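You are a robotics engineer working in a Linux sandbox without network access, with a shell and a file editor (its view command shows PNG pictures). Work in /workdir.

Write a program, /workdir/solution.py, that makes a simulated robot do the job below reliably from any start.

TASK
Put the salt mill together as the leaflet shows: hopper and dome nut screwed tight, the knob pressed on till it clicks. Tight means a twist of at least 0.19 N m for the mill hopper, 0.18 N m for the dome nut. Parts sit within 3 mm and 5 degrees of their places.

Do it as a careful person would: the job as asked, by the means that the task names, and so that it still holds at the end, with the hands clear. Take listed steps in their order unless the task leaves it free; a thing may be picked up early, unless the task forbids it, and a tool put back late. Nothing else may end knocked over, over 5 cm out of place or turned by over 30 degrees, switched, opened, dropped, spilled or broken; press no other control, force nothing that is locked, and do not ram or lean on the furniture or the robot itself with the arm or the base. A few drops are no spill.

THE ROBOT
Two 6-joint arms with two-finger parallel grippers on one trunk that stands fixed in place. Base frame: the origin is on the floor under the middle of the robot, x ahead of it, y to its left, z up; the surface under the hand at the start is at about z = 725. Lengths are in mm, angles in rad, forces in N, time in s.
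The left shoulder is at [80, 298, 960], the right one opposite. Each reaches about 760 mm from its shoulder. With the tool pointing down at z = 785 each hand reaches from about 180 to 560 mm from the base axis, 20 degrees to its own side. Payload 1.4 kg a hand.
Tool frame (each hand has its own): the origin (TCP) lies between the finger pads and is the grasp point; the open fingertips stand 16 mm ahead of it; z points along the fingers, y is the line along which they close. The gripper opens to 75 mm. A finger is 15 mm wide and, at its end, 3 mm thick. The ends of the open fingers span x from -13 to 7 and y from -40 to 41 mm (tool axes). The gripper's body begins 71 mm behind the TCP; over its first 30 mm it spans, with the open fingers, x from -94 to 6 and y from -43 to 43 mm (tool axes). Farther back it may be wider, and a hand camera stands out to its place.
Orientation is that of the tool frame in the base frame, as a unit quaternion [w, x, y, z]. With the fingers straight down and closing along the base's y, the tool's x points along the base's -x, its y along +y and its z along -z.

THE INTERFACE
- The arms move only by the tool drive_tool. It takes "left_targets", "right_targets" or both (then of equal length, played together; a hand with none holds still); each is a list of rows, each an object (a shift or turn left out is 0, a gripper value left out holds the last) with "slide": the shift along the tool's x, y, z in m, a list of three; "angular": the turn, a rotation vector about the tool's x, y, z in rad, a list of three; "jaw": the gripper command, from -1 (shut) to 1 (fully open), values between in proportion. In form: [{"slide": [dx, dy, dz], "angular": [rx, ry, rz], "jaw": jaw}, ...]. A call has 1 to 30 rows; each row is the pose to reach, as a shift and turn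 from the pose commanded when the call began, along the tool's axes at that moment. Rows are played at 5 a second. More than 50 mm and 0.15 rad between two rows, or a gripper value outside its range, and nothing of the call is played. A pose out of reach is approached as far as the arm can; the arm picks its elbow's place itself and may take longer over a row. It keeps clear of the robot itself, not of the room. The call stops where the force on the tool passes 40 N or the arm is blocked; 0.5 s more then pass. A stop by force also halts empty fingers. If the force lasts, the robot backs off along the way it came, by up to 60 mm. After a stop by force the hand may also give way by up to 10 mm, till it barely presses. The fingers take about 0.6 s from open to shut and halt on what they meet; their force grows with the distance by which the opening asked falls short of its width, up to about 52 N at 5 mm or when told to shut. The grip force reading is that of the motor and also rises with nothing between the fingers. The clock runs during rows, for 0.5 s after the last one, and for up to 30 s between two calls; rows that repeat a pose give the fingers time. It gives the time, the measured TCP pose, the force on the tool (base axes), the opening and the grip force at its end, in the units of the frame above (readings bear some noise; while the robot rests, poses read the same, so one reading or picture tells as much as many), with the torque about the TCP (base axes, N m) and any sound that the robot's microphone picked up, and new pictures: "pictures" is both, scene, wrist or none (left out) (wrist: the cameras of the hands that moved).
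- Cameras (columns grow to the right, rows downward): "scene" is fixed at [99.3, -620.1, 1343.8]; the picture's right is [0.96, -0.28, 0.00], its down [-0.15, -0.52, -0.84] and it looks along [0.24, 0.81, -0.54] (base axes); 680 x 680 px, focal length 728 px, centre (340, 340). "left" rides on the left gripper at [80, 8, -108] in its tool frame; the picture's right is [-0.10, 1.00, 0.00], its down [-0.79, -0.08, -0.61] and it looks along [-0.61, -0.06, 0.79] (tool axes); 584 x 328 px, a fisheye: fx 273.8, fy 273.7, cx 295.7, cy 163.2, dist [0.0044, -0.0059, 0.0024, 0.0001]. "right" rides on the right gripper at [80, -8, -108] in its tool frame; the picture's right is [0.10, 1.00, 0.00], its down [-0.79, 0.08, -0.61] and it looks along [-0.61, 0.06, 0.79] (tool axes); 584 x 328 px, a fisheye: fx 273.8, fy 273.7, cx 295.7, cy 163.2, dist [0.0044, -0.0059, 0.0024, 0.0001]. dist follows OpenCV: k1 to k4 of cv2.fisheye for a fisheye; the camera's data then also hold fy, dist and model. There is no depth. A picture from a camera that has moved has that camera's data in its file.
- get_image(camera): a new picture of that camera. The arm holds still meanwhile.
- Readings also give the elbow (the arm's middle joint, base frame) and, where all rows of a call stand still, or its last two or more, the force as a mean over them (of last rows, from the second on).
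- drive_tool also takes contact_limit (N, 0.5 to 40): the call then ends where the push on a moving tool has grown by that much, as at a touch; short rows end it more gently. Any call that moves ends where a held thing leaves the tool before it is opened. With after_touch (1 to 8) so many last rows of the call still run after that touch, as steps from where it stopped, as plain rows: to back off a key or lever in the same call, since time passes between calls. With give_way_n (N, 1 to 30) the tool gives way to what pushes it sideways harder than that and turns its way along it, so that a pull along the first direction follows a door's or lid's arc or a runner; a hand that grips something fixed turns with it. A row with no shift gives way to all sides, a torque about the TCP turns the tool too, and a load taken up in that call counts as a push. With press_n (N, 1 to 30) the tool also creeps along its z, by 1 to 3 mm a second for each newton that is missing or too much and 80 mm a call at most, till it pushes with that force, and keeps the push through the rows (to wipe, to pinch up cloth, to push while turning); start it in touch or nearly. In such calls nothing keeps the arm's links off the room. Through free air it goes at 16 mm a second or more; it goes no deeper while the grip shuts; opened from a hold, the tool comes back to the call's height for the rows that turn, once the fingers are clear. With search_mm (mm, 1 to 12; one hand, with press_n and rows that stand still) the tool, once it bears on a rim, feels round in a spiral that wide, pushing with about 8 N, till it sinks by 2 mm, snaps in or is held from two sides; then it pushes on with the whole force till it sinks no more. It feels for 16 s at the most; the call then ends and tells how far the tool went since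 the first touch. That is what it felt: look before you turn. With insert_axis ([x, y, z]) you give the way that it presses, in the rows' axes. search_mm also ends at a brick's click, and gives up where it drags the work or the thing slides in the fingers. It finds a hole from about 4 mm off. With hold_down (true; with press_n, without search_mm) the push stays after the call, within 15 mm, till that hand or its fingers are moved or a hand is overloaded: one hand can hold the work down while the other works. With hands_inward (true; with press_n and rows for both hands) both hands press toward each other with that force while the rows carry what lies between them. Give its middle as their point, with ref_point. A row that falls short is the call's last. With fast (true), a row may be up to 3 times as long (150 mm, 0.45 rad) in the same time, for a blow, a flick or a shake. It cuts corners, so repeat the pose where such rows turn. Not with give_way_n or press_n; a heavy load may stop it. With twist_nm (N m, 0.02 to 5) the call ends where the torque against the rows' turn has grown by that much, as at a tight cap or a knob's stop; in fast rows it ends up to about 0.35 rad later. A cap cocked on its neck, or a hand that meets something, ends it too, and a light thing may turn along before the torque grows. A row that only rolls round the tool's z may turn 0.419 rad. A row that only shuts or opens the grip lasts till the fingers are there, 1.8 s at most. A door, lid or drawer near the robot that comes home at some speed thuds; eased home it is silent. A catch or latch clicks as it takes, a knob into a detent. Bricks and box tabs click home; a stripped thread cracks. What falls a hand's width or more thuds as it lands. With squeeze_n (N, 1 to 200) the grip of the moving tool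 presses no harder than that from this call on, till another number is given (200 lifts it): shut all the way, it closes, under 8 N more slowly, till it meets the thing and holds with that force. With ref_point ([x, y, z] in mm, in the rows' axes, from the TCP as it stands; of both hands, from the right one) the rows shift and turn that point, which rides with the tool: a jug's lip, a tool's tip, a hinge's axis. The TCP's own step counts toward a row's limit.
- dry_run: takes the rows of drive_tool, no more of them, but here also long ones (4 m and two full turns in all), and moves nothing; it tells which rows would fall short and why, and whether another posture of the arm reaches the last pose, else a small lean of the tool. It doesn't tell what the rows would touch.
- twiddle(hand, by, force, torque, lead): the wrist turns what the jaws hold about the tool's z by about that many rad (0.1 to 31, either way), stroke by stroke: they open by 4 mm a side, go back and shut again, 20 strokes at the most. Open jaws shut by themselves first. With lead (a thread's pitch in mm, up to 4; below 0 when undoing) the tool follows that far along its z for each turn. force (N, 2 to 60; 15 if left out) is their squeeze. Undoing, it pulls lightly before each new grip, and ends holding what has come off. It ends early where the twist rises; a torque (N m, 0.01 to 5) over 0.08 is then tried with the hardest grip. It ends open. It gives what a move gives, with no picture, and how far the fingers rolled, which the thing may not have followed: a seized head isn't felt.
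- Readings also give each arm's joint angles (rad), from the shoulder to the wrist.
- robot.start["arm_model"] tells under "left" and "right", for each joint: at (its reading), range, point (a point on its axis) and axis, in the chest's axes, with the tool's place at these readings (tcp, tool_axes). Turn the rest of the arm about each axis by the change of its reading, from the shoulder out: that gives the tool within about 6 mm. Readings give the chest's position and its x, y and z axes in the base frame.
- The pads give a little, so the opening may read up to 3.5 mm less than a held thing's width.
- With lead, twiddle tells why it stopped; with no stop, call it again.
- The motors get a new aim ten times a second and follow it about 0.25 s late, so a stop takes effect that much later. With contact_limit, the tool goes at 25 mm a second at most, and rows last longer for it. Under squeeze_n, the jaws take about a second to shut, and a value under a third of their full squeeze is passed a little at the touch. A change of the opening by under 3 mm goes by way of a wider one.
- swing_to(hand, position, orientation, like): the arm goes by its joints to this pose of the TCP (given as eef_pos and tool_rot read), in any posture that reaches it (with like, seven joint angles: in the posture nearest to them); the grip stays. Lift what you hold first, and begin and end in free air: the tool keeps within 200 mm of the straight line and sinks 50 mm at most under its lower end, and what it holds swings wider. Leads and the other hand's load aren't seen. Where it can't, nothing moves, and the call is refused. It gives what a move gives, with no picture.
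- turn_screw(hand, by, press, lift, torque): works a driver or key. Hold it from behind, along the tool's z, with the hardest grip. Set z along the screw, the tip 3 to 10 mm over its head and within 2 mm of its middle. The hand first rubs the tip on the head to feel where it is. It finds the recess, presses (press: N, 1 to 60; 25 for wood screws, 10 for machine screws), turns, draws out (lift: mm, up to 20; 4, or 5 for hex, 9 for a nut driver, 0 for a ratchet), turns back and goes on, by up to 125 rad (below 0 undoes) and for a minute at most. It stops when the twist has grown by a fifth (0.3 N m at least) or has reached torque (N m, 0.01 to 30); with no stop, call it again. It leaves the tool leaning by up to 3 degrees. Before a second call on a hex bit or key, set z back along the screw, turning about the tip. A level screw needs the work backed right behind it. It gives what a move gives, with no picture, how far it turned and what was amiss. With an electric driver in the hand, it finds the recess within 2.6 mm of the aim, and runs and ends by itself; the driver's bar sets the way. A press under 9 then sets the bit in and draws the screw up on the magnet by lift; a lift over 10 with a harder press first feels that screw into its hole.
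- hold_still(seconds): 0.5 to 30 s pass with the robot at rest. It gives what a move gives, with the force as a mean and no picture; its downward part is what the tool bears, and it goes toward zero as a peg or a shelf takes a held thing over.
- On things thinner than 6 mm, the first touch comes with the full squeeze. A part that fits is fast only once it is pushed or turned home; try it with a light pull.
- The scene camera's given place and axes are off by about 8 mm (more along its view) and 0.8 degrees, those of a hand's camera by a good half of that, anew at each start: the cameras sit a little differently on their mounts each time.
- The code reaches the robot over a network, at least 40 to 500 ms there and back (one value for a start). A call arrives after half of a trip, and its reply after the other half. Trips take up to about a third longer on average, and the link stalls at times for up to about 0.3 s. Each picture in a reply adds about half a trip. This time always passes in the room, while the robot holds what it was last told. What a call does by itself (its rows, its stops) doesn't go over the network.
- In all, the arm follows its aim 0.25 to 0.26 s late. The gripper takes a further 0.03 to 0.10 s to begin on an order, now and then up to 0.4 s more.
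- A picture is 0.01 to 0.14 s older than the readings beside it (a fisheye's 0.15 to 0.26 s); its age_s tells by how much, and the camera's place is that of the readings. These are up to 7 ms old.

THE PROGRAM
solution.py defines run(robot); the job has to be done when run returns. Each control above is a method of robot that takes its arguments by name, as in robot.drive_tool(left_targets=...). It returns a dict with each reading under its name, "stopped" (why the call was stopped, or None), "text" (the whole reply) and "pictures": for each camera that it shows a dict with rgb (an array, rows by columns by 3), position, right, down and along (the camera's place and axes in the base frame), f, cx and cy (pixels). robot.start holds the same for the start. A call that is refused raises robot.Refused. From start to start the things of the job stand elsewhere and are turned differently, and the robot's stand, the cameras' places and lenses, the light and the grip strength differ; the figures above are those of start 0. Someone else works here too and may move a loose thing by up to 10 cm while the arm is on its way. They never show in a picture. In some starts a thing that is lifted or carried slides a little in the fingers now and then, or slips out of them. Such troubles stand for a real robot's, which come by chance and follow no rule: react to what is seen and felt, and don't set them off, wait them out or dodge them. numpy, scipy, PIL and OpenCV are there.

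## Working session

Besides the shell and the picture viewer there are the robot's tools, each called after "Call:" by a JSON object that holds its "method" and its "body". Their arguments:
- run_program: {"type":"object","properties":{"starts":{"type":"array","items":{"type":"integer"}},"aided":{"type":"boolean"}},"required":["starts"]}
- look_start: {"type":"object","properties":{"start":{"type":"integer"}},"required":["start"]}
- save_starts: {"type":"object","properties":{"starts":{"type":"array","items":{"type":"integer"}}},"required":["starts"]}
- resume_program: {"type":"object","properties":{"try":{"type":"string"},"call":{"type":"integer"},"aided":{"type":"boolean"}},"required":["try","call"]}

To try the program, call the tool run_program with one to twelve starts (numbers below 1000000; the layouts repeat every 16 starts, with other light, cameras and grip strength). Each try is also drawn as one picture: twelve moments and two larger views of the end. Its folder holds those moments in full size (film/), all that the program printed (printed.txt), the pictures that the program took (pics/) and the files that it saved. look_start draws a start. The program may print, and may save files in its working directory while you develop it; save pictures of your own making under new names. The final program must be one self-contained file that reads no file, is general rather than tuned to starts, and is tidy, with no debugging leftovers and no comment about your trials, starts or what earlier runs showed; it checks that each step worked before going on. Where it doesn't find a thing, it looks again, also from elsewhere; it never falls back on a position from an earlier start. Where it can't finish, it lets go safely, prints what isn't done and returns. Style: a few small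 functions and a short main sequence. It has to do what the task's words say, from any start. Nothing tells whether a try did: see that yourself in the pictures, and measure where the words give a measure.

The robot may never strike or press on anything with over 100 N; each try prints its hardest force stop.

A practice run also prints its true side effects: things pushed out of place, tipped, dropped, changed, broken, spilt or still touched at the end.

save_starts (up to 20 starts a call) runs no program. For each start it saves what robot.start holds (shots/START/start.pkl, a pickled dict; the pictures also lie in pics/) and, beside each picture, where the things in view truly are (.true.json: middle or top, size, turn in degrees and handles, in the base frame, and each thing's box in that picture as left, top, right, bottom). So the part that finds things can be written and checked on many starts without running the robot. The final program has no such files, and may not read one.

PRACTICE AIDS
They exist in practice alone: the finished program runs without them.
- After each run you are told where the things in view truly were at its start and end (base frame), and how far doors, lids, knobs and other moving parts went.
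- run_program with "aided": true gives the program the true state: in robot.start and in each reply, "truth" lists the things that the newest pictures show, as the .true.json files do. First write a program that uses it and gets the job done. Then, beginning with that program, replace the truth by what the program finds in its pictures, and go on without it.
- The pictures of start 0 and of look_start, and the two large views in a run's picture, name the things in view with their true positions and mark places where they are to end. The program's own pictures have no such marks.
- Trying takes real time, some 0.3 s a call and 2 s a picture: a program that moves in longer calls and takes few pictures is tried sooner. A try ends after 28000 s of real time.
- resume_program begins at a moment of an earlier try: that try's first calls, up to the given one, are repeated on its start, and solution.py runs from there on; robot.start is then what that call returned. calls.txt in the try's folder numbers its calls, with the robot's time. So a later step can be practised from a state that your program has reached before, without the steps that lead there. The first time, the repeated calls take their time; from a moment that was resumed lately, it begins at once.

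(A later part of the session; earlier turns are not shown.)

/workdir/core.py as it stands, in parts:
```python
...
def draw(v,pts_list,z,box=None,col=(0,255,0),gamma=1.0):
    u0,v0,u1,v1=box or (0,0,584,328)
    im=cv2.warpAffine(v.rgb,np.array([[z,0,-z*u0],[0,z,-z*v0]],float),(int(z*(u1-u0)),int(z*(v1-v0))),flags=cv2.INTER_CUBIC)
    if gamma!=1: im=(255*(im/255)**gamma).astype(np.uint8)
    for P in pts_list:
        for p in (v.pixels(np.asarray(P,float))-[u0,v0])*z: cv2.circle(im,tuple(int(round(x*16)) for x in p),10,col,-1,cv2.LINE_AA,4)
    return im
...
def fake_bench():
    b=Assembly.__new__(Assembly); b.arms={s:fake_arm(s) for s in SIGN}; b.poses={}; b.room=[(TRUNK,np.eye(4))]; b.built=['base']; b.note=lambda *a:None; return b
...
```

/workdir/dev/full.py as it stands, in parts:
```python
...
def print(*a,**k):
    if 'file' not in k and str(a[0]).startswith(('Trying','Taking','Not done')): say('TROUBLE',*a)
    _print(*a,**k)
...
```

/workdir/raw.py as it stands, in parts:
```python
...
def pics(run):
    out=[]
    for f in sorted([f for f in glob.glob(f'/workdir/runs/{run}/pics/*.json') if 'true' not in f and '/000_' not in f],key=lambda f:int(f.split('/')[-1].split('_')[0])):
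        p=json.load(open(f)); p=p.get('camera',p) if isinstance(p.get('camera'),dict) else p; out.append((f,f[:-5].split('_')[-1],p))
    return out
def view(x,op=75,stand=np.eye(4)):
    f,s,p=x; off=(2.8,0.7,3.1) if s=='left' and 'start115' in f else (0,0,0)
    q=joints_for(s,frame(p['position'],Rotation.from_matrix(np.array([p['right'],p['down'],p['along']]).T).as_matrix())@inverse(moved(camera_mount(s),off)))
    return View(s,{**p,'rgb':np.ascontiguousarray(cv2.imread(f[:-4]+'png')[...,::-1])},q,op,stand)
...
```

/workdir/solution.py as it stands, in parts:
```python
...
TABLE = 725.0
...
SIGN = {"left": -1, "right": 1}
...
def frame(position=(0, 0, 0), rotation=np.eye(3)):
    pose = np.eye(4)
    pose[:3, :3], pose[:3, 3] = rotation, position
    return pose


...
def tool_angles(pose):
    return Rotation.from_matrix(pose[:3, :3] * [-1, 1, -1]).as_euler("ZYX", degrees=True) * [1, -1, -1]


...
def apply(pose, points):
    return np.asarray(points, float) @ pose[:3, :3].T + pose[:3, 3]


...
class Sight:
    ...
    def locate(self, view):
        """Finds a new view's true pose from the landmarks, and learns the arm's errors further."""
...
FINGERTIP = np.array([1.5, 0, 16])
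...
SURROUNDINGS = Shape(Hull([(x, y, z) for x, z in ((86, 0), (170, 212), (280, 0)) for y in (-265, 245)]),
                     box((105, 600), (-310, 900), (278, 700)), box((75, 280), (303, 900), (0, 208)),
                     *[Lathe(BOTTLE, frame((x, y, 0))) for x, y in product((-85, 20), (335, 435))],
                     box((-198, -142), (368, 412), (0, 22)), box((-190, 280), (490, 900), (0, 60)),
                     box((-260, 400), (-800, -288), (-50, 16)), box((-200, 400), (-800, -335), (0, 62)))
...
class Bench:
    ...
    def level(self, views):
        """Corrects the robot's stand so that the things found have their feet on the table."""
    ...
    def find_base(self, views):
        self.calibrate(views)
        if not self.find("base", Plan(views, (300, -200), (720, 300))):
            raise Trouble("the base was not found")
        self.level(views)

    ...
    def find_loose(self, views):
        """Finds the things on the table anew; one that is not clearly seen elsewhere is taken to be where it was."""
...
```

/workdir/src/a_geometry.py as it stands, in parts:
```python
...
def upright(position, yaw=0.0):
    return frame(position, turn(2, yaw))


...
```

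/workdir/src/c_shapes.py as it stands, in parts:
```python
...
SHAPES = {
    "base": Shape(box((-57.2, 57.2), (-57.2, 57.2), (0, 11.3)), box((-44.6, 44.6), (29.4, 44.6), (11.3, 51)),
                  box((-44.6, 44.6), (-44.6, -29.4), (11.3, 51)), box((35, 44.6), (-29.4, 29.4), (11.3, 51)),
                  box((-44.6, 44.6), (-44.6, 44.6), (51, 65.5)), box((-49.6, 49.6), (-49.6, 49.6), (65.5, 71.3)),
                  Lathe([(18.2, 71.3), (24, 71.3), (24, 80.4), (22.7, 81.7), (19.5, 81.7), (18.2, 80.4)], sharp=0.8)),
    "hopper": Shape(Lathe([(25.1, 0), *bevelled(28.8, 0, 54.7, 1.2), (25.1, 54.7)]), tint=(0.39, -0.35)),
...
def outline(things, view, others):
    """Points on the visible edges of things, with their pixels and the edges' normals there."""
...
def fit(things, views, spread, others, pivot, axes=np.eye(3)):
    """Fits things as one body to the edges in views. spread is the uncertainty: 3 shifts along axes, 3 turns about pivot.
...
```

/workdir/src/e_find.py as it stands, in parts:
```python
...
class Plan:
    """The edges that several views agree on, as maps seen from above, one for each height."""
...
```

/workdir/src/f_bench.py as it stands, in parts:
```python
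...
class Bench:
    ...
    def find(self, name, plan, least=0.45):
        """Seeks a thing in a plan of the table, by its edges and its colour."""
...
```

Call:
{"method": "run_program", "body": {"starts": [115,116,117,118,119,120,121,122,123,124,125,126]}}

```text
start 115: the program ran to its end; ended at 1195 s after 580 calls; force stops 0; side effects: none; picture: runs/032_start115/film.png
truly, at the start (base frame, mm): mill drawer middle [378.0, 130.0, 746.0], turned -90.0 degrees; burr ring middle [521.0, 164.0, 735.0], turned -93.0 degrees; mill spindle middle [442.0, 223.0, 791.0], turned -79.0 degrees; hopper lid middle [363.0, -94.0, 737.0], turned -114.0 degrees; thrust collar middle [537.0, -201.0, 729.0], turned -24.0 degrees; mill crank middle [426.0, -209.0, 735.0], turned 19.0 degrees; mill hopper middle [354.0, 214.0, 752.0], turned 5.0 degrees; dome nut middle [304.0, 60.0, 735.0], turned -65.0 degrees; crank knob middle [326.0, -189.0, 742.0], turned -23.0 degrees; ale bottle middle [415.0, 340.0, 828.0], turned -104.0 degrees; spindle rest middle [442.0, 223.0, 733.0], turned -79.0 degrees; ale bottle middle [520.0, 340.0, 828.0], turned -95.0 degrees; ale bottle middle [415.0, 440.0, 828.0], turned -82.0 degrees; handle end cap middle [330.0, 395.0, 734.0], turned -90.0 degrees; salt mill base middle [500.0, 5.0, 766.0], turned -90.0 degrees; ale bottle middle [520.0, 440.0, 828.0], turned -70.0 degrees
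truly, at the end (base frame, mm): mill drawer middle [439.0, 27.0, 758.0], turned -87.0 degrees; hopper lid middle [458.0, 27.0, 858.0], turned -71.0 degrees; thrust collar middle [458.0, 28.0, 880.0], turned 152.0 degrees; mill crank middle [460.0, -7.0, 894.0], turned -87.0 degrees; mill hopper middle [457.0, 28.0, 825.0], turned -3.0 degrees; dome nut middle [458.0, 27.0, 906.0], turned 12.0 degrees; crank knob middle [462.0, -43.0, 906.0], turned -28.0 degrees; ale bottle middle [415.0, 340.0, 828.0], turned -104.0 degrees; ale bottle middle [415.0, 440.0, 828.0], turned -82.0 degrees; handle end cap middle [330.0, 395.0, 734.0], turned -90.0 degrees; ale bottle middle [520.0, 340.0, 828.0], turned -95.0 degrees; ale bottle middle [520.0, 440.0, 828.0], turned -70.0 degrees; spindle rest middle [439.0, 223.0, 733.0], turned -79.0 degrees; linen tray middle [598.0, -487.0, 762.0], turned -90.0 degrees; caddy base middle [465.0, 615.0, 736.0], turned -90.0 degrees; salt mill base middle [457.0, 28.0, 766.0], turned -87.0 degrees
Trying to put the burr ring in: the burr ring is not where it was seen
The mill is put together.

start 116: the program ran to its end; ended at 1275 s after 596 calls; force stops 0; side effects: none; picture: runs/032_start116/film.png
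truly, at the start (base frame, mm): mill drawer middle [366.0, 278.0, 746.0], turned -38.0 degrees; burr ring middle [540.0, 279.0, 735.0], turned -92.0 degrees; mill spindle middle [523.0, 370.0, 791.0], turned -101.0 degrees; hopper lid middle [366.0, 82.0, 737.0], turned -85.0 degrees; thrust collar middle [366.0, 157.0, 729.0], turned -31.0 degrees; mill crank middle [444.0, -3.0, 735.0], turned -110.0 degrees; mill hopper middle [412.0, 396.0, 752.0], turned -6.0 degrees; dome nut middle [319.0, -75.0, 735.0], turned -70.0 degrees; crank knob middle [383.0, -38.0, 742.0], turned 114.0 degrees; ale bottle middle [415.0, 490.0, 828.0], turned -104.0 degrees; handle end cap middle [330.0, 545.0, 734.0], turned -90.0 degrees; ale bottle middle [415.0, 590.0, 828.0], turned -82.0 degrees; ale bottle middle [520.0, 490.0, 828.0], turned -95.0 degrees; salt mill base middle [500.0, 155.0, 766.0], turned -90.0 degrees; spindle rest middle [523.0, 370.0, 733.0], turned -101.0 degrees; ale bottle middle [520.0, 590.0, 828.0], turned -70.0 degrees
truly, at the end (base frame, mm): mill drawer middle [423.0, 41.0, 758.0], turned -90.0 degrees; mill spindle middle [442.0, 43.0, 847.0], turned -134.0 degrees; hopper lid middle [441.0, 43.0, 858.0], turned -97.0 degrees; thrust collar middle [583.0, 45.0, 729.0], turned -11.0 degrees; mill crank middle [354.0, 292.0, 735.0], turned -61.0 degrees; mill hopper middle [442.0, 42.0, 825.0], turned -127.0 degrees; dome nut middle [319.0, -75.0, 735.0], turned -70.0 degrees; crank knob middle [438.0, 271.0, 742.0], turned 144.0 degrees; ale bottle middle [415.0, 490.0, 828.0], turned -104.0 degrees; ale bottle middle [520.0, 490.0, 828.0], turned -95.0 degrees; ale bottle middle [415.0, 590.0, 828.0], turned -82.0 degrees; handle end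 cap middle [330.0, 545.0, 734.0], turned -90.0 degrees; spindle rest middle [517.0, 370.0, 733.0], turned -101.0 degrees; ale bottle middle [520.0, 590.0, 828.0], turned -70.0 degrees; linen tray middle [598.0, -337.0, 762.0], turned -90.0 degrees; salt mill base middle [442.0, 42.0, 766.0], turned -90.0 degrees
Trying to draw the base within reach: the fingers missed the collar
Trying to put the lid on: stopped in row 7 (left hand): the held thing left the tool; the commanded pose is now the measured one
Trying to put the collar on: the fingers missed the collar
Trying to put the collar on: the fingers missed the collar
Trying to put the collar on: the collar is out of reach
Trying to put the collar on: the collar is out of reach
Trying to put the collar on: the collar is out of reach
Not done: put the collar on; put the crank on; put the dome nut on; screw the dome nut tight; press the knob on; point the crank as the leaflet shows; see that the drawer has stayed home

start 117: the program ran to its end; ended at 1247 s after 583 calls; force stops 0; side effects: none; picture: runs/032_start117/film.png
truly, at the start (base frame, mm): mill drawer middle [346.0, 32.0, 746.0], turned 83.0 degrees; burr ring middle [527.0, 160.0, 735.0], turned -86.0 degrees; mill spindle middle [406.0, 151.0, 791.0], turned -91.0 degrees; hopper lid middle [492.0, -139.0, 737.0], turned -62.0 degrees; thrust collar middle [374.0, -249.0, 729.0], turned -37.0 degrees; mill crank middle [423.0, -163.0, 735.0], turned 90.0 degrees; mill hopper middle [317.0, 296.0, 752.0], turned 6.0 degrees; dome nut middle [335.0, -171.0, 735.0], turned 54.0 degrees; crank knob middle [385.0, -69.0, 742.0], turned -133.0 degrees; spindle rest middle [406.0, 151.0, 733.0], turned -91.0 degrees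; salt mill base middle [500.0, 5.0, 766.0], turned -90.0 degrees; ale bottle middle [415.0, 340.0, 828.0], turned -104.0 degrees; ale bottle middle [520.0, 340.0, 828.0], turned -95.0 degrees; handle end cap middle [330.0, 395.0, 734.0], turned -90.0 degrees; ale bottle middle [415.0, 440.0, 828.0], turned -82.0 degrees; leaflet middle [667.0, 35.0, 830.0], turned -93.0 degrees
truly, at the end (base frame, mm): mill drawer middle [437.0, 21.0, 758.0], turned -88.0 degrees; mill spindle middle [456.0, 21.0, 848.0], turned 76.0 degrees; hopper lid middle [456.0, 20.0, 858.0], turned -31.0 degrees; thrust collar middle [456.0, 21.0, 879.0], turned 95.0 degrees; mill crank middle [456.0, -13.0, 894.0], turned -89.0 degrees; mill hopper middle [455.0, 21.0, 825.0], turned -54.0 degrees; dome nut middle [456.0, 21.0, 906.0], turned 145.0 degrees; crank knob middle [456.0, -49.0, 907.0], turned -133.0 degrees; ale bottle middle [415.0, 340.0, 828.0], turned -104.0 degrees; ale bottle middle [415.0, 440.0, 828.0], turned -82.0 degrees; handle end cap middle [330.0, 395.0, 734.0], turned -90.0 degrees; ale bottle middle [520.0, 340.0, 828.0], turned -95.0 degrees; ale bottle middle [520.0, 440.0, 828.0], turned -70.0 degrees; spindle rest middle [404.0, 151.0, 733.0], turned -91.0 degrees; linen tray middle [598.0, -487.0, 762.0], turned -90.0 degrees; caddy base middle [465.0, 615.0, 736.0], turned -90.0 degrees
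The mill is put together.

start 118: the program ran to its end; ended at 1429 s after 715 calls; force stops 0; side effects: none; picture: runs/032_start118/film.png
truly, at the start (base frame, mm): mill drawer middle [474.0, 154.0, 746.0], turned 38.0 degrees; burr ring middle [656.0, 101.0, 735.0], turned -76.0 degrees; mill spindle middle [618.0, 200.0, 791.0], turned -117.0 degrees; hopper lid middle [570.0, -121.0, 737.0], turned 149.0 degrees; thrust collar middle [422.0, -192.0, 729.0], turned -13.0 degrees; mill crank middle [467.0, 45.0, 735.0], turned -23.0 degrees; mill hopper middle [471.0, -74.0, 752.0], turned -52.0 degrees; dome nut middle [517.0, -204.0, 735.0], turned 142.0 degrees; crank knob middle [460.0, -248.0, 742.0], turned 12.0 degrees; ale bottle middle [515.0, 340.0, 828.0], turned -104.0 degrees; salt mill base middle [600.0, 5.0, 766.0], turned -90.0 degrees; handle end cap middle [430.0, 395.0, 734.0], turned -90.0 degrees; spindle rest middle [618.0, 200.0, 733.0], turned -117.0 degrees; ale bottle middle [515.0, 440.0, 828.0], turned -82.0 degrees; ale bottle middle [620.0, 340.0, 828.0], turned -95.0 degrees
truly, at the end (base frame, mm): mill drawer middle [451.0, 24.0, 758.0], turned -92.0 degrees; hopper lid middle [469.0, 24.0, 858.0], turned -179.0 degrees; thrust collar middle [468.0, 25.0, 879.0], turned 147.0 degrees; mill crank middle [468.0, -10.0, 894.0], turned -91.0 degrees; mill hopper middle [469.0, 24.0, 825.0], turned -34.0 degrees; dome nut middle [469.0, 24.0, 906.0], turned -145.0 degrees; crank knob middle [468.0, -46.0, 907.0], turned 88.0 degrees; ale bottle middle [515.0, 340.0, 828.0], turned -104.0 degrees; ale bottle middle [515.0, 440.0, 828.0], turned -82.0 degrees; handle end cap middle [430.0,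 395.0, 734.0], turned -90.0 degrees; ale bottle middle [620.0, 340.0, 828.0], turned -95.0 degrees; ale bottle middle [620.0, 440.0, 828.0], turned -70.0 degrees; spindle rest middle [616.0, 200.0, 733.0], turned -117.0 degrees
Trying to draw the base within reach: the burr ring is not where it was seen
Trying to put the crank on: stopped in row 11 (left hand): the held thing left the tool; the commanded pose is now the measured one
The mill is put together.

start 119: the program ran to its end; ended at 1322 s after 616 calls; force stops 0; side effects: none; picture: runs/032_start119/film.png
truly, at the start (base frame, mm): mill drawer middle [353.0, 148.0, 746.0], turned -104.0 degrees; burr ring middle [480.0, 157.0, 735.0], turned -116.0 degrees; mill spindle middle [471.0, 279.0, 791.0], turned -66.0 degrees; hopper lid middle [437.0, -97.0, 737.0], turned -34.0 degrees; thrust collar middle [308.0, -45.0, 729.0], turned -139.0 degrees; mill crank middle [371.0, 50.0, 735.0], turned 25.0 degrees; mill hopper middle [386.0, 291.0, 752.0], turned -179.0 degrees; dome nut middle [296.0, 231.0, 735.0], turned -178.0 degrees; crank knob middle [314.0, -160.0, 742.0], turned -62.0 degrees; ale bottle middle [415.0, 390.0, 828.0], turned -104.0 degrees; spindle rest middle [471.0, 279.0, 733.0], turned -66.0 degrees; ale bottle middle [520.0, 390.0, 828.0], turned -95.0 degrees; ale bottle middle [415.0, 490.0, 828.0], turned -82.0 degrees; handle end cap middle [330.0, 445.0, 734.0], turned -90.0 degrees; ale bottle middle [520.0, 490.0, 828.0], turned -70.0 degrees; salt mill base middle [500.0, 55.0, 766.0], turned -90.0 degrees
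truly, at the end (base frame, mm): mill drawer middle [433.0, 15.0, 758.0], turned -86.0 degrees; mill spindle middle [452.0, 16.0, 848.0], turned 138.0 degrees; hopper lid middle [452.0, 16.0, 858.0], turned -30.0 degrees; thrust collar middle [452.0, 16.0, 879.0], turned 85.0 degrees; mill crank middle [453.0, -18.0, 894.0], turned -88.0 degrees; mill hopper middle [451.0, 16.0, 825.0], turned -154.0 degrees; dome nut middle [452.0, 16.0, 906.0], turned -49.0 degrees; crank knob middle [455.0, -54.0, 907.0], turned -71.0 degrees; ale bottle middle [415.0, 390.0, 828.0], turned -104.0 degrees; ale bottle middle [415.0, 490.0, 828.0], turned -82.0 degrees; handle end cap middle [330.0, 445.0, 734.0], turned -90.0 degrees; ale bottle middle [520.0, 390.0, 828.0], turned -95.0 degrees; ale bottle middle [520.0, 490.0, 828.0], turned -70.0 degrees; spindle rest middle [470.0, 280.0, 733.0], turned -66.0 degrees; linen tray middle [598.0, -437.0, 762.0], turned -90.0 degrees
Trying to put the lid on: the lid is not where it was seen
The mill is put together.

start 120: the program ran to its end; ended at 1178 s after 618 calls; force stops 0; side effects: none; picture: runs/032_start120/film.png
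truly, at the start (base frame, mm): mill drawer middle [341.0, 108.0, 746.0], turned -87.0 degrees; burr ring middle [510.0, 104.0, 735.0], turned -103.0 degrees; mill spindle middle [473.0, 211.0, 791.0], turned -92.0 degrees; hopper lid middle [294.0, -6.0, 737.0], turned -170.0 degrees; thrust collar middle [412.0, -202.0, 729.0], turned -2.0 degrees; mill crank middle [366.0, -131.0, 735.0], turned 26.0 degrees; mill hopper middle [333.0, 275.0, 752.0], turned -178.0 degrees; dome nut middle [541.0, -111.0, 735.0], turned 78.0 degrees; crank knob middle [362.0, 30.0, 742.0], turned 111.0 degrees; ale bottle middle [415.0, 340.0, 828.0], turned -104.0 degrees; spindle rest middle [473.0, 211.0, 733.0], turned -92.0 degrees; salt mill base middle [500.0, 5.0, 766.0], turned -90.0 degrees; ale bottle middle [520.0, 340.0, 828.0], turned -95.0 degrees; handle end cap middle [330.0, 395.0, 734.0], turned -90.0 degrees; ale bottle middle [415.0, 440.0, 828.0], turned -82.0 degrees; ale bottle middle [520.0, 440.0, 828.0], turned -70.0 degrees
truly, at the end (base frame, mm): mill drawer middle [442.0, 15.0, 758.0], turned -85.0 degrees; hopper lid middle [460.0, 17.0, 858.0], turned -139.0 degrees; thrust collar middle [460.0, 18.0, 880.0], turned 179.0 degrees; mill crank middle [463.0, -17.0, 894.0], turned -85.0 degrees; mill hopper middle [460.0, 18.0, 825.0], turned 110.0 degrees; dome nut middle [460.0, 17.0, 906.0], turned -121.0 degrees; crank knob middle [466.0, -53.0, 907.0], turned 103.0 degrees; ale bottle middle [415.0, 340.0, 828.0], turned -104.0 degrees; ale bottle middle [415.0, 440.0, 828.0], turned -82.0 degrees; handle end cap middle [330.0, 395.0, 734.0], turned -90.0 degrees; ale bottle middle [520.0, 340.0, 828.0], turned -95.0 degrees; ale bottle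 middle [520.0, 440.0, 828.0], turned -70.0 degrees; spindle rest middle [471.0, 212.0, 733.0], turned -92.0 degrees; linen tray middle [598.0, -487.0, 762.0], turned -90.0 degrees; caddy base middle [465.0, 615.0, 736.0], turned -90.0 degrees; salt mill base middle [460.0, 18.0, 766.0], turned -85.0 degrees
The mill is put together.

start 121: the program ran to its end; ended at 1464 s after 718 calls; force stops 0; side effects: none; picture: runs/032_start121/film.png
truly, at the start (base frame, mm): mill drawer middle [369.0, 106.0, 746.0], turned 82.0 degrees; burr ring middle [537.0, 215.0, 735.0], turned -85.0 degrees; mill spindle middle [515.0, 310.0, 791.0], turned -68.0 degrees; hopper lid middle [435.0, -4.0, 737.0], turned -106.0 degrees; thrust collar middle [539.0, -77.0, 729.0], turned 77.0 degrees; mill crank middle [441.0, -94.0, 735.0], turned 150.0 degrees; mill hopper middle [423.0, 242.0, 752.0], turned 90.0 degrees; dome nut middle [368.0, 25.0, 735.0], turned -76.0 degrees; crank knob middle [317.0, 15.0, 742.0], turned -73.0 degrees; salt mill base middle [500.0, 105.0, 766.0], turned -90.0 degrees; ale bottle middle [415.0, 440.0, 828.0], turned -104.0 degrees; spindle rest middle [515.0, 310.0, 733.0], turned -68.0 degrees; ale bottle middle [520.0, 440.0, 828.0], turned -95.0 degrees; handle end cap middle [330.0, 495.0, 734.0], turned -90.0 degrees; linen tray middle [598.0, -387.0, 762.0], turned -90.0 degrees; ale bottle middle [415.0, 540.0, 828.0], turned -82.0 degrees
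truly, at the end (base frame, mm): mill drawer middle [431.0, 20.0, 758.0], turned -86.0 degrees; hopper lid middle [450.0, 21.0, 858.0], turned -93.0 degrees; thrust collar middle [450.0, 22.0, 879.0], turned -146.0 degrees; mill crank middle [452.0, -13.0, 894.0], turned -86.0 degrees; mill hopper middle [450.0, 21.0, 825.0], turned 62.0 degrees; dome nut middle [450.0, 21.0, 906.0], turned -2.0 degrees; crank knob middle [455.0, -49.0, 907.0], turned -83.0 degrees; ale bottle middle [415.0, 440.0, 828.0], turned -104.0 degrees; ale bottle middle [415.0, 540.0, 828.0], turned -82.0 degrees; handle end cap middle [330.0, 495.0, 734.0], turned -90.0 degrees; ale bottle middle [520.0, 440.0, 828.0], turned -95.0 degrees; ale bottle middle [520.0, 540.0, 828.0], turned -70.0 degrees; spindle rest middle [510.0, 310.0, 733.0], turned -68.0 degrees; linen tray middle [598.0, -387.0, 762.0], turned -90.0 degrees
Trying to draw the base within reach: stopped in row 1 (left hand): the held thing left the tool; the commanded pose is now the measured one
Trying to draw the base within reach: stopped in row 10 (left hand): the held thing left the tool; the commanded pose is now the measured one
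The mill is put together.

start 122: the program ran to its end; ended at 1204 s after 625 calls; force stops 0; side effects: none; picture: runs/032_start122/film.png
truly, at the start (base frame, mm): mill drawer middle [351.0, 113.0, 746.0], turned 73.0 degrees; burr ring middle [480.0, 230.0, 735.0], turned -69.0 degrees; mill spindle middle [525.0, 314.0, 791.0], turned -82.0 degrees; hopper lid middle [403.0, 0.0, 737.0], turned -88.0 degrees; thrust collar middle [508.0, -21.0, 729.0], turned -21.0 degrees; mill crank middle [427.0, -73.0, 735.0], turned 2.0 degrees; mill hopper middle [371.0, 343.0, 752.0], turned 115.0 degrees; dome nut middle [340.0, 16.0, 735.0], turned 13.0 degrees; crank knob middle [311.0, -112.0, 742.0], turned 147.0 degrees; ale bottle middle [415.0, 440.0, 828.0], turned -104.0 degrees; salt mill base middle [500.0, 105.0, 766.0], turned -90.0 degrees; spindle rest middle [525.0, 314.0, 733.0], turned -82.0 degrees; ale bottle middle [520.0, 440.0, 828.0], turned -95.0 degrees; handle end cap middle [330.0, 495.0, 734.0], turned -90.0 degrees; ale bottle middle [415.0, 540.0, 828.0], turned -82.0 degrees; linen tray middle [598.0, -387.0, 762.0], turned -90.0 degrees
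truly, at the end (base frame, mm): mill drawer middle [430.0, 34.0, 758.0], turned -90.0 degrees; mill spindle middle [449.0, 34.0, 848.0], turned 76.0 degrees; hopper lid middle [450.0, 34.0, 858.0], turned -75.0 degrees; thrust collar middle [449.0, 35.0, 879.0], turned 135.0 degrees; mill crank middle [449.0, 0.0, 894.0], turned -90.0 degrees; mill hopper middle [449.0, 34.0, 825.0], turned 14.0 degrees; dome nut middle [449.0, 34.0, 906.0], turned 83.0 degrees; crank knob middle [449.0, -36.0, 907.0], turned 122.0 degrees; ale bottle middle [415.0, 440.0, 828.0], turned -104.0 degrees; ale bottle middle [415.0, 540.0, 828.0], turned -82.0 degrees; handle end cap middle [330.0, 495.0, 734.0], turned -90.0 degrees; ale bottle middle [520.0, 440.0, 828.0], turned -95.0 degrees; ale bottle middle [520.0, 540.0, 828.0], turned -70.0 degrees; spindle rest middle [520.0, 314.0, 733.0], turned -83.0 degrees; linen tray middle [598.0, -387.0, 762.0], turned -90.0 degrees; salt mill base middle [449.0, 34.0, 766.0], turned -90.0 degrees
Trying to put the hopper on: stopped in row 6 (left hand): the held thing left the tool; the commanded pose is now the measured one
The mill is put together.

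start 123: the program ran to its end; ended at 1248 s after 638 calls; force stops 0; side effects: none; picture: runs/032_start123/film.png
truly, at the start (base frame, mm): mill drawer middle [352.0, 90.0, 746.0], turned -93.0 degrees; burr ring middle [482.0, 71.0, 735.0], turned -81.0 degrees; mill spindle middle [463.0, 146.0, 791.0], turned -75.0 degrees; hopper lid middle [445.0, -221.0, 737.0], turned 61.0 degrees; thrust collar middle [454.0, -302.0, 729.0], turned -123.0 degrees; mill crank middle [336.0, -195.0, 735.0], turned 86.0 degrees; mill hopper middle [247.0, -127.0, 752.0], turned 99.0 degrees; dome nut middle [280.0, -244.0, 735.0], turned -101.0 degrees; crank knob middle [310.0, -33.0, 742.0], turned 45.0 degrees; salt mill base middle [450.0, -45.0, 766.0], turned -90.0 degrees; ale bottle middle [365.0, 290.0, 828.0], turned -104.0 degrees; spindle rest middle [463.0, 146.0, 733.0], turned -75.0 degrees; ale bottle middle [470.0, 290.0, 828.0], turned -95.0 degrees; handle end cap middle [280.0, 345.0, 734.0], turned -90.0 degrees; leaflet middle [630.0, -50.0, 830.0], turned -95.0 degrees; ale bottle middle [365.0, 390.0, 828.0], turned -82.0 degrees
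truly, at the end (base frame, mm): mill drawer middle [388.0, 22.0, 758.0], turned -90.0 degrees; mill spindle middle [407.0, 21.0, 848.0], turned 76.0 degrees; hopper lid middle [407.0, 21.0, 858.0], turned 88.0 degrees; thrust collar middle [407.0, 20.0, 880.0], turned 154.0 degrees; mill crank middle [407.0, -14.0, 893.0], turned -90.0 degrees; mill hopper middle [407.0, 22.0, 825.0], turned 133.0 degrees; dome nut middle [407.0, 20.0, 906.0], turned 9.0 degrees; crank knob middle [407.0, -50.0, 906.0], turned 14.0 degrees; ale bottle middle [365.0, 390.0, 828.0], turned -82.0 degrees; ale bottle middle [365.0, 290.0, 828.0], turned -104.0 degrees; ale bottle middle [470.0, 390.0, 828.0], turned -70.0 degrees; ale bottle middle [470.0, 290.0, 828.0], turned -95.0 degrees; handle end cap middle [280.0, 345.0, 734.0], turned -90.0 degrees; caddy base middle [415.0, 565.0, 736.0], turned -90.0 degrees; spindle rest middle [460.0, 148.0, 733.0], turned -75.0 degrees; linen tray middle [548.0, -537.0, 762.0], turned -90.0 degrees
Trying to put the crank on: the crank is not where it was seen
Trying to put the crank on: stopped in row 7 (right hand): the held thing left the tool; the commanded pose is now the measured one
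The mill is put together.

start 124: the program ran to its end; ended at 1182 s after 603 calls; force stops 0; side effects: none; picture: runs/032_start124/film.png
truly, at the start (base frame, mm): mill drawer middle [425.0, 193.0, 746.0], turned -53.0 degrees; burr ring middle [613.0, 127.0, 735.0], turned -86.0 degrees; mill spindle middle [540.0, 202.0, 791.0], turned -99.0 degrees; hopper lid middle [397.0, -228.0, 737.0], turned 147.0 degrees; thrust collar middle [400.0, -145.0, 729.0], turned 134.0 degrees; mill crank middle [479.0, -212.0, 735.0], turned -79.0 degrees; mill hopper middle [372.0, -60.0, 752.0], turned -168.0 degrees; dome nut middle [609.0, -132.0, 735.0], turned -124.0 degrees; crank knob middle [389.0, 59.0, 742.0], turned -30.0 degrees; ale bottle middle [465.0, 340.0, 828.0], turned -104.0 degrees; handle end cap middle [380.0, 395.0, 734.0], turned -90.0 degrees; spindle rest middle [540.0, 202.0, 733.0], turned -99.0 degrees; ale bottle middle [570.0, 340.0, 828.0], turned -95.0 degrees; ale bottle middle [465.0, 440.0, 828.0], turned -82.0 degrees; salt mill base middle [550.0, 5.0, 766.0], turned -90.0 degrees; ale bottle middle [570.0, 440.0, 828.0], turned -70.0 degrees
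truly, at the end (base frame, mm): mill drawer middle [444.0, 22.0, 758.0], turned -87.0 degrees; hopper lid middle [463.0, 23.0, 858.0], turned 164.0 degrees; thrust collar middle [464.0, 24.0, 879.0], turned -9.0 degrees; mill crank middle [466.0, -11.0, 894.0], turned -87.0 degrees; mill hopper middle [463.0, 24.0, 825.0], turned -176.0 degrees; dome nut middle [464.0, 23.0, 906.0], turned 12.0 degrees; crank knob middle [468.0, -47.0, 907.0], turned 22.0 degrees; ale bottle middle [465.0, 340.0, 828.0], turned -104.0 degrees; ale bottle middle [465.0, 440.0, 828.0], turned -82.0 degrees; handle end cap middle [380.0, 395.0, 734.0], turned -90.0 degrees; ale bottle middle [570.0, 340.0, 828.0], turned -95.0 degrees; ale bottle middle [570.0, 440.0, 828.0], turned -70.0 degrees; spindle rest middle [536.0, 202.0, 733.0], turned -99.0 degrees; linen tray middle [648.0, -487.0, 762.0], turned -90.0 degrees; caddy base middle [515.0, 615.0, 736.0], turned -90.0 degrees
Trying to point the crank as the leaflet shows: the mill is not where it stood
The mill is put together.

start 125: the program ran to its end; ended at 1245 s after 605 calls; force stops 0; side effects: none; picture: runs/032_start125/film.png
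truly, at the start (base frame, mm): mill drawer middle [293.0, 133.0, 746.0], turned 92.0 degrees; burr ring middle [483.0, 190.0, 735.0], turned -102.0 degrees; mill spindle middle [398.0, 204.0, 791.0], turned -84.0 degrees; hopper lid middle [321.0, 46.0, 737.0], turned 102.0 degrees; thrust collar middle [255.0, -44.0, 729.0], turned -157.0 degrees; mill crank middle [461.0, -47.0, 735.0], turned -18.0 degrees; mill hopper middle [347.0, 299.0, 752.0], turned -125.0 degrees; dome nut middle [286.0, -149.0, 735.0], turned -94.0 degrees; crank knob middle [347.0, -70.0, 742.0], turned 143.0 degrees; ale bottle middle [365.0, 390.0, 828.0], turned -104.0 degrees; spindle rest middle [398.0, 204.0, 733.0], turned -84.0 degrees; ale bottle middle [470.0, 390.0, 828.0], turned -95.0 degrees; salt mill base middle [450.0, 55.0, 766.0], turned -90.0 degrees; ale bottle middle [365.0, 490.0, 828.0], turned -82.0 degrees; handle end cap middle [280.0, 445.0, 734.0], turned -90.0 degrees; ale bottle middle [470.0, 490.0, 828.0], turned -70.0 degrees
truly, at the end (base frame, mm): mill drawer middle [392.0, 33.0, 758.0], turned -93.0 degrees; hopper lid middle [411.0, 31.0, 858.0], turned 88.0 degrees; thrust collar middle [411.0, 30.0, 880.0], turned 129.0 degrees; mill crank middle [409.0, -4.0, 893.0], turned -93.0 degrees; mill hopper middle [411.0, 32.0, 825.0], turned 134.0 degrees; dome nut middle [410.0, 30.0, 906.0], turned 66.0 degrees; crank knob middle [407.0, -40.0, 906.0], turned 161.0 degrees; ale bottle middle [365.0, 390.0, 828.0], turned -104.0 degrees; ale bottle middle [365.0, 490.0, 828.0], turned -82.0 degrees; ale bottle middle [470.0, 390.0, 828.0], turned -95.0 degrees; ale bottle middle [470.0, 490.0, 828.0], turned -70.0 degrees; spindle rest middle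 [394.0, 206.0, 733.0], turned -84.0 degrees; linen tray middle [548.0, -437.0, 762.0], turned -90.0 degrees; steel mixing bowl middle [700.0, 480.0, 1112.0], turned 90.0 degrees; salt mill base middle [411.0, 32.0, 766.0], turned -93.0 degrees; caddy base middle [415.0, 665.0, 736.0], turned -90.0 degrees
Trying to point the crank as the leaflet shows: the mill is not where it stood
The mill is put together.

start 126: the program ran to its end; ended at 1395 s after 641 calls; force stops 0; side effects: none; picture: runs/032_start126/film.png
truly, at the start (base frame, mm): mill drawer middle [420.0, 157.0, 746.0], turned -168.0 degrees; burr ring middle [581.0, 158.0, 735.0], turned -103.0 degrees; mill spindle middle [560.0, 256.0, 791.0], turned -105.0 degrees; hopper lid middle [461.0, -65.0, 737.0], turned 34.0 degrees; thrust collar middle [578.0, -80.0, 729.0], turned 135.0 degrees; mill crank middle [441.0, -164.0, 735.0], turned 1.0 degrees; mill hopper middle [432.0, 307.0, 752.0], turned 177.0 degrees; dome nut middle [385.0, -63.0, 735.0], turned 47.0 degrees; crank knob middle [432.0, 50.0, 742.0], turned 76.0 degrees; ale bottle middle [465.0, 390.0, 828.0], turned -104.0 degrees; handle end cap middle [380.0, 445.0, 734.0], turned -90.0 degrees; ale bottle middle [465.0, 490.0, 828.0], turned -82.0 degrees; ale bottle middle [570.0, 390.0, 828.0], turned -95.0 degrees; spindle rest middle [560.0, 256.0, 733.0], turned -105.0 degrees; salt mill base middle [550.0, 55.0, 766.0], turned -90.0 degrees; ale bottle middle [570.0, 490.0, 828.0], turned -70.0 degrees
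truly, at the end (base frame, mm): mill drawer middle [441.0, 35.0, 758.0], turned -89.0 degrees; hopper lid middle [460.0, 35.0, 858.0], turned 72.0 degrees; thrust collar middle [460.0, 35.0, 880.0], turned -20.0 degrees; mill crank middle [461.0, 1.0, 894.0], turned -88.0 degrees; mill hopper middle [459.0, 35.0, 825.0], turned 94.0 degrees; dome nut middle [459.0, 34.0, 906.0], turned 147.0 degrees; crank knob middle [462.0, -35.0, 906.0], turned 38.0 degrees; ale bottle middle [465.0, 390.0, 828.0], turned -104.0 degrees; ale bottle middle [465.0, 490.0, 828.0], turned -82.0 degrees; handle end cap middle [380.0, 445.0, 734.0], turned -90.0 degrees; ale bottle middle [570.0, 390.0, 828.0], turned -95.0 degrees; ale bottle middle [570.0, 490.0, 828.0], turned -70.0 degrees; spindle rest middle [558.0, 256.0, 733.0], turned -105.0 degrees; salt mill base middle [459.0, 35.0, 766.0], turned -89.0 degrees; linen tray middle [648.0, -437.0, 762.0], turned -90.0 degrees
Trying to put the collar on: the collar is not where it was seen
Trying to point the crank as the leaflet shows: the mill is not where it stood
The mill is put together.
```

```bash
cd /workdir; mkdir -p old/v032; cp src/*.py old/v032/; cp solution.py old/solution_032.py; cat > t.py <<'E'
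from raw import *
run='032_start116'; P=pics(run); views=[view(x) for x in P[:22]]
b=fake_bench(); b.find_base(views); b.origin=b.poses['base'][:2,3]; b.room.append((SURROUNDINGS,frame((*b.origin,TABLE)))); b.find_loose(views); b.level(views)
for s in SIGN: e=b.sight.errors[s]; print(s,np.degrees(e[:6]),e[6:12]*1000,e[12:15],np.degrees(e[15:]))
print({n:p[:3,3].round().tolist() for n,p in b.poses.items()})
for k,x in enumerate(P[22:],22):
    v=b.sight.locate(view(x,40,b.arms['left'].stand)); t=apply(v.hand,FINGERTIP)
    if t[2]<775: print(k,x[0].split('/')[-1][:5],v.support,t.round(1),tool_angles(v.hand).round())
E
./py t.py
```

```text
left [ 0.53 -0.09 -0.11  0.71 -0.1   1.06] [ 0.    0.93  1.03  7.3  13.07 -0.  ] [ 1.64 -5.14 -1.48] [ 0.27 -0.12  0.07]
right [-1.15  0.08  0.29  1.99 -0.66  3.46] [ 0.    0.86  1.45 10.2  13.54  0.  ] [-1.1   1.78  0.51] [-0.1  -0.54  0.01]
{'base': [490.0, 150.0, 725.0], 'hopper': [405.0, 392.0, 725.0], 'drawer': [366.0, 284.0, 725.0], 'lid': [354.0, 79.0, 726.0], 'burr ring': [531.0, 273.0, 725.0], 'collar': [355.0, 155.0, 725.0], 'crank': [444.0, 26.0, 726.0], 'spindle rest': [515.0, 365.0, 724.0], 'spindle': [516.0, 365.0, 732.0], 'dome nut': [305.0, -76.0, 723.0], 'knob': [370.0, -40.0, 726.0]}
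22 067_l 54 [351.   79.5 770.7] [-45.  20.   0.]
24 075_l 28 [353.9  79.9 738.1] [-45.  20.   0.]
25 084_l 67 [331.1  42.2 768.7] [-45.  19.   0.]
26 088_r 52 [356.3 154.2 762.5] [60. 27. -0.]
28 093_r 41 [356.5 154.6 730.6] [60. 27.  0.]
29 101_r 4 [515.9  20.6 753.2] [29. 26.  0.]
32 111_l 68 [356.1 271.7 751.3] [51. 27.  1.]
33 115_l 6 [370.1 147.9 770.4] [ 7. 26. -0.]
36 143_l 11 [445.4  24.6 767.6] [-88.  21.  -1.]
38 151_l 7 [445.   24.8 730. ] [-86.  20.  -0.]
39 159_l 17 [329.8 318.1 766.2] [-32.  21.   0.]
42 170_l 46 [371.4 -39.9 740.5] [-45.  20.   0.]
44 180_l 70 [331.   38.6 770.3] [-45.  20.   0.]
46 185_l 44 [333.9  40.9 739.2] [-45.  20.  -0.]
47 193_l 23 [320.9 206.7 772.3] [-15.  20.  -0.]
48 195_l 27 [517.5  19.8 762.9] [-30.  27.   0.]
65 265_l 55 [528.7 273.9 770.2] [-0. 34.  0.]
67 270_l 44 [532.  274.7 739.3] [-1. 34. -0.]
69 276_r 0 [505.5 -48.2 771.2] [44. 32.  0.]
71 281_r 1 [506.1 -48.  771.3] [44. 32.  0.]
73 288_r 1 [506.4 -47.1 771.6] [44. 32.  0.]
75 293_r 1 [506.7 -46.4 771.7] [44. 32.  0.]
89 343_l 8 [404.9 392.  760.9] [91. 27.  1.]
100 405_l 76 [318.5 209.1 768.7] [-30.  20.   0.]
102 411_l 54 [320.  207.1 738.2] [-29.  20.   0.]
115 447_l 21 [338.2 197.  770.2] [-15.  20.   0.]
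116 451_l 20 [339.  195.3 738.4] [-15.  20.   0.]
131 504_r 3 [557.3   9.5 765.6] [45. 41. -0.]
145 551_r 5 [560.8  26.1 763.2] [31. 40. -0.]
```

View /workdir/runs/032_start126/film.png

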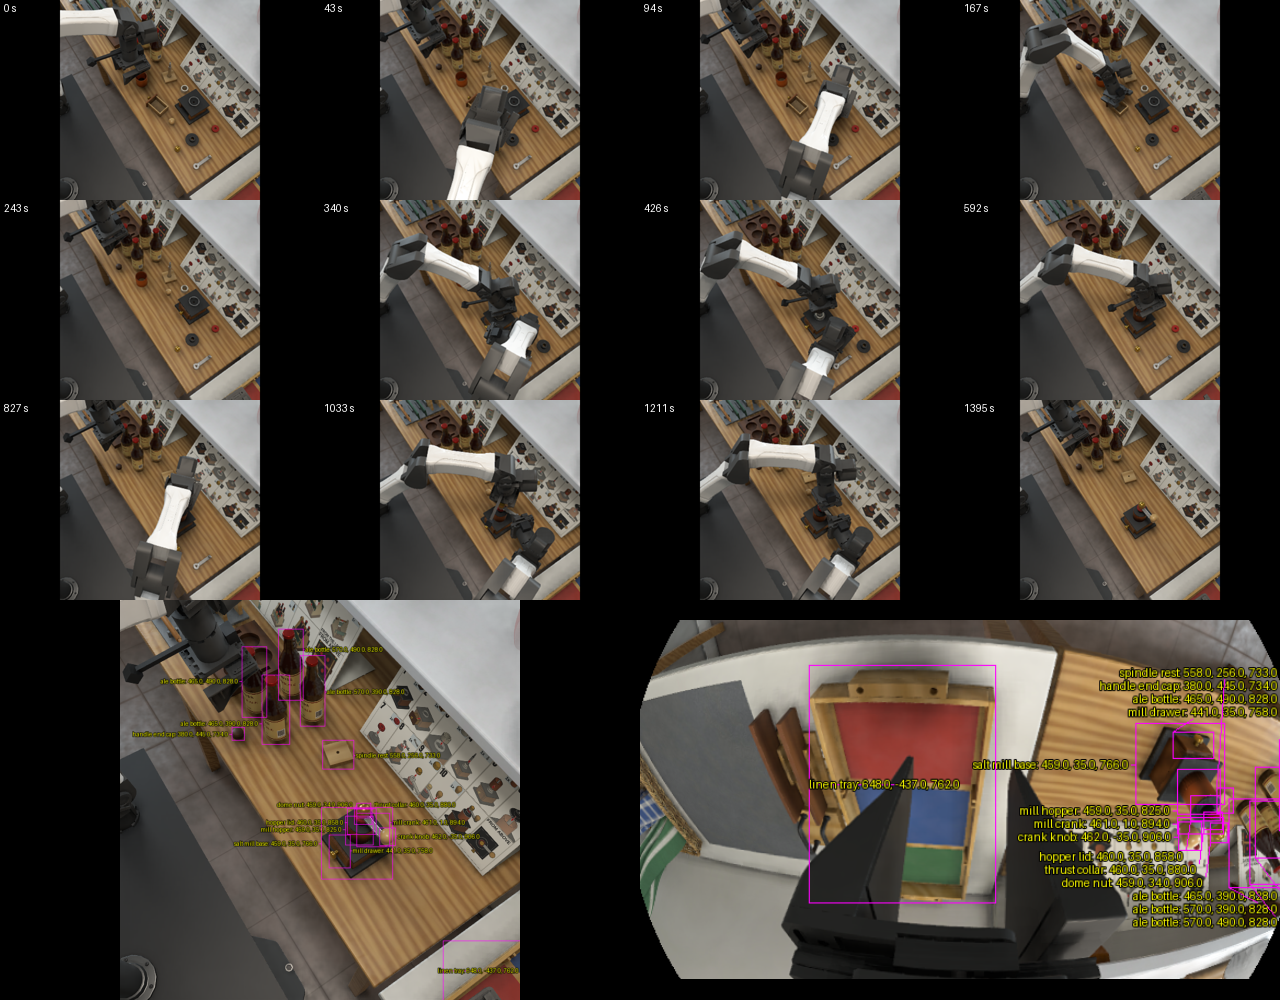

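```bash
cd /workdir; cat > t.py <<'E'
from raw import *
run='032_start116'; P=pics(run); views=[view(x) for x in P[:22]]
b=fake_bench(); b.find_base(views); b.origin=b.poses['base'][:2,3]; b.room.append((SURROUNDINGS,frame((*b.origin,TABLE)))); b.find_loose(views); b.level(views)
V={}
for k,x in enumerate(P[22:],22): V[k]=b.sight.locate(view(x,53 if k in(29,48,131,145) else 75,b.arms['left'].stand))
print([(k,x[0].split('/')[-1][:5]) for k,x in enumerate(P) if 46<k<66 or 100<k<117 or k>128])
ims=[]
def findc(ks):
    b.poses={}; b.find('collar',Plan([V[k] for k in ks],(400,-100),(620,120))); return b.poses.get('collar')
for ks in (range(50,62),range(103,115),range(133,145),range(146,158)): p=findc(ks); print(ks,None if p is None else p[:3,3])
for k in (29,48,131,145):
    v=V[k]; t=apply(v.hand,FINGERTIP); p=upright((*t[:2],TABLE)); m,q=fit([(SHAPES['collar'],p)],[v],np.r_[3,3,0.4,0,0,0],[],p[:3,3]); print(k,(m@p)[:3,3],q)
    ims.append(draw(v,[outline([(SHAPES['collar'],m@p)],v,[])[0],[(b.origin[0]+86,y,TABLE) for y in range(-120,200,8)]],1.25,gamma=0.7))
cv2.imwrite('v/a.png',np.vstack([np.hstack(ims[:2]),np.hstack(ims[2:])])[...,::-1])
E
./py t.py; sed -n '188,203p' runs/032_start116/calls.txt | tr '\n' ';'; sed -n '488,505p' runs/032_start116/calls.txt | tr '\n' ';'
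```

```text
[(47, '193_l'), (48, '195_l'), (49, '196_r'), (50, '214_l'), (51, '216_l'), (52, '218_l'), (53, '220_l'), (54, '222_l'), (55, '225_l'), (56, '228_r'), (57, '230_r'), (58, '232_r'), (59, '235_r'), (60, '237_r'), (61, '239_r'), (62, '243_l'), (63, '251_l'), (64, '263_l'), (65, '265_l'), (101, '406_r'), (102, '411_l'), (103, '419_l'), (104, '422_l'), (105, '424_l'), (106, '426_l'), (107, '428_l'), (108, '430_l'), (109, '433_r'), (110, '435_r'), (111, '437_r'), (112, '439_r'), (113, '442_r'), (114, '444_r'), (115, '447_l'), (116, '451_l'), (129, '499_l'), (130, '500_r'), (131, '504_r'), (132, '505_l'), (133, '523_l'), (134, '525_l'), (135, '527_l'), (136, '530_l'), (137, '532_l'), (138, '534_l'), (139, '537_r'), (140, '539_r'), (141, '541_r'), (142, '543_r'), (143, '545_r'), (144, '547_r'), (145, '551_r'), (146, '566_l'), (147, '568_l'), (148, '570_l'), (149, '572_l'), (150, '574_l'), (151, '576_l'), (152, '580_r'), (153, '582_r'), (154, '584_r'), (155, '586_r'), (156, '588_r'), (157, '590_r'), (158, '595_l'), (159, '597_l'), (160, '599_l'), (161, '601_l'), (162, '603_l'), (163, '606_l'), (164, '609_r'), (165, '611_r'), (166, '613_r'), (167, '615_r'), (168, '617_r'), (169, '619_r'), (170, '624_l'), (171, '626_l'), (172, '628_l'), (173, '631_l'), (174, '633_l'), (175, '635_l'), (176, '638_r'), (177, '640_r'), (178, '642_r'), (179, '644_r'), (180, '646_r'), (181, '648_r')]
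range(50, 62) [557.01   8.23 724.23]
range(103, 115) [557.1    8.19 723.9 ]
range(133, 145) [561.61  23.63 724.16]
range(146, 158) [564.53  42.06 725.23]
29 [515.28  20.66 724.93] 0.8741666666666666
48 [516.82  21.68 724.85] 0.7114893617021276
131 [555.19   6.57 724.71] 0.831919191919192
145 [561.24  22.92 724.63] 0.8637800687285223
188 395.9 s get_image;189 399.8 s drive_tool;190 400.1 s get_image;191 404.4 s drive_tool;192 404.7 s get_image;193 409.5 s drive_tool;194 414.3 s drive_tool;195 414.5 s get_image;196 417.8 s drive_tool;197 418.1 s get_image;198 421.4 s drive_tool;199 421.7 s get_image;200 426.0 s drive_tool;201 426.3 s get_image;202 430.2 s drive_tool;203 430.5 s get_image;488 996.8 s get_image;489 999.9 s drive_tool;490 1000.2 s get_image;491 1003.5 s drive_tool;492 1003.8 s get_image;493 1008.2 s drive_tool;494 1008.4 s get_image;495 1014.2 s drive_tool;496 1014.5 s get_image;497 1018.8 s drive_tool;498 1019.1 s get_image;499 1032.6 s drive_tool;500 1034.2 s drive_tool;501 1034.5 s get_image;502 1036.3 s drive_tool;503 1037.8 s drive_tool;504 1039.0 s drive_tool;505 1040.5 s drive_tool;
```

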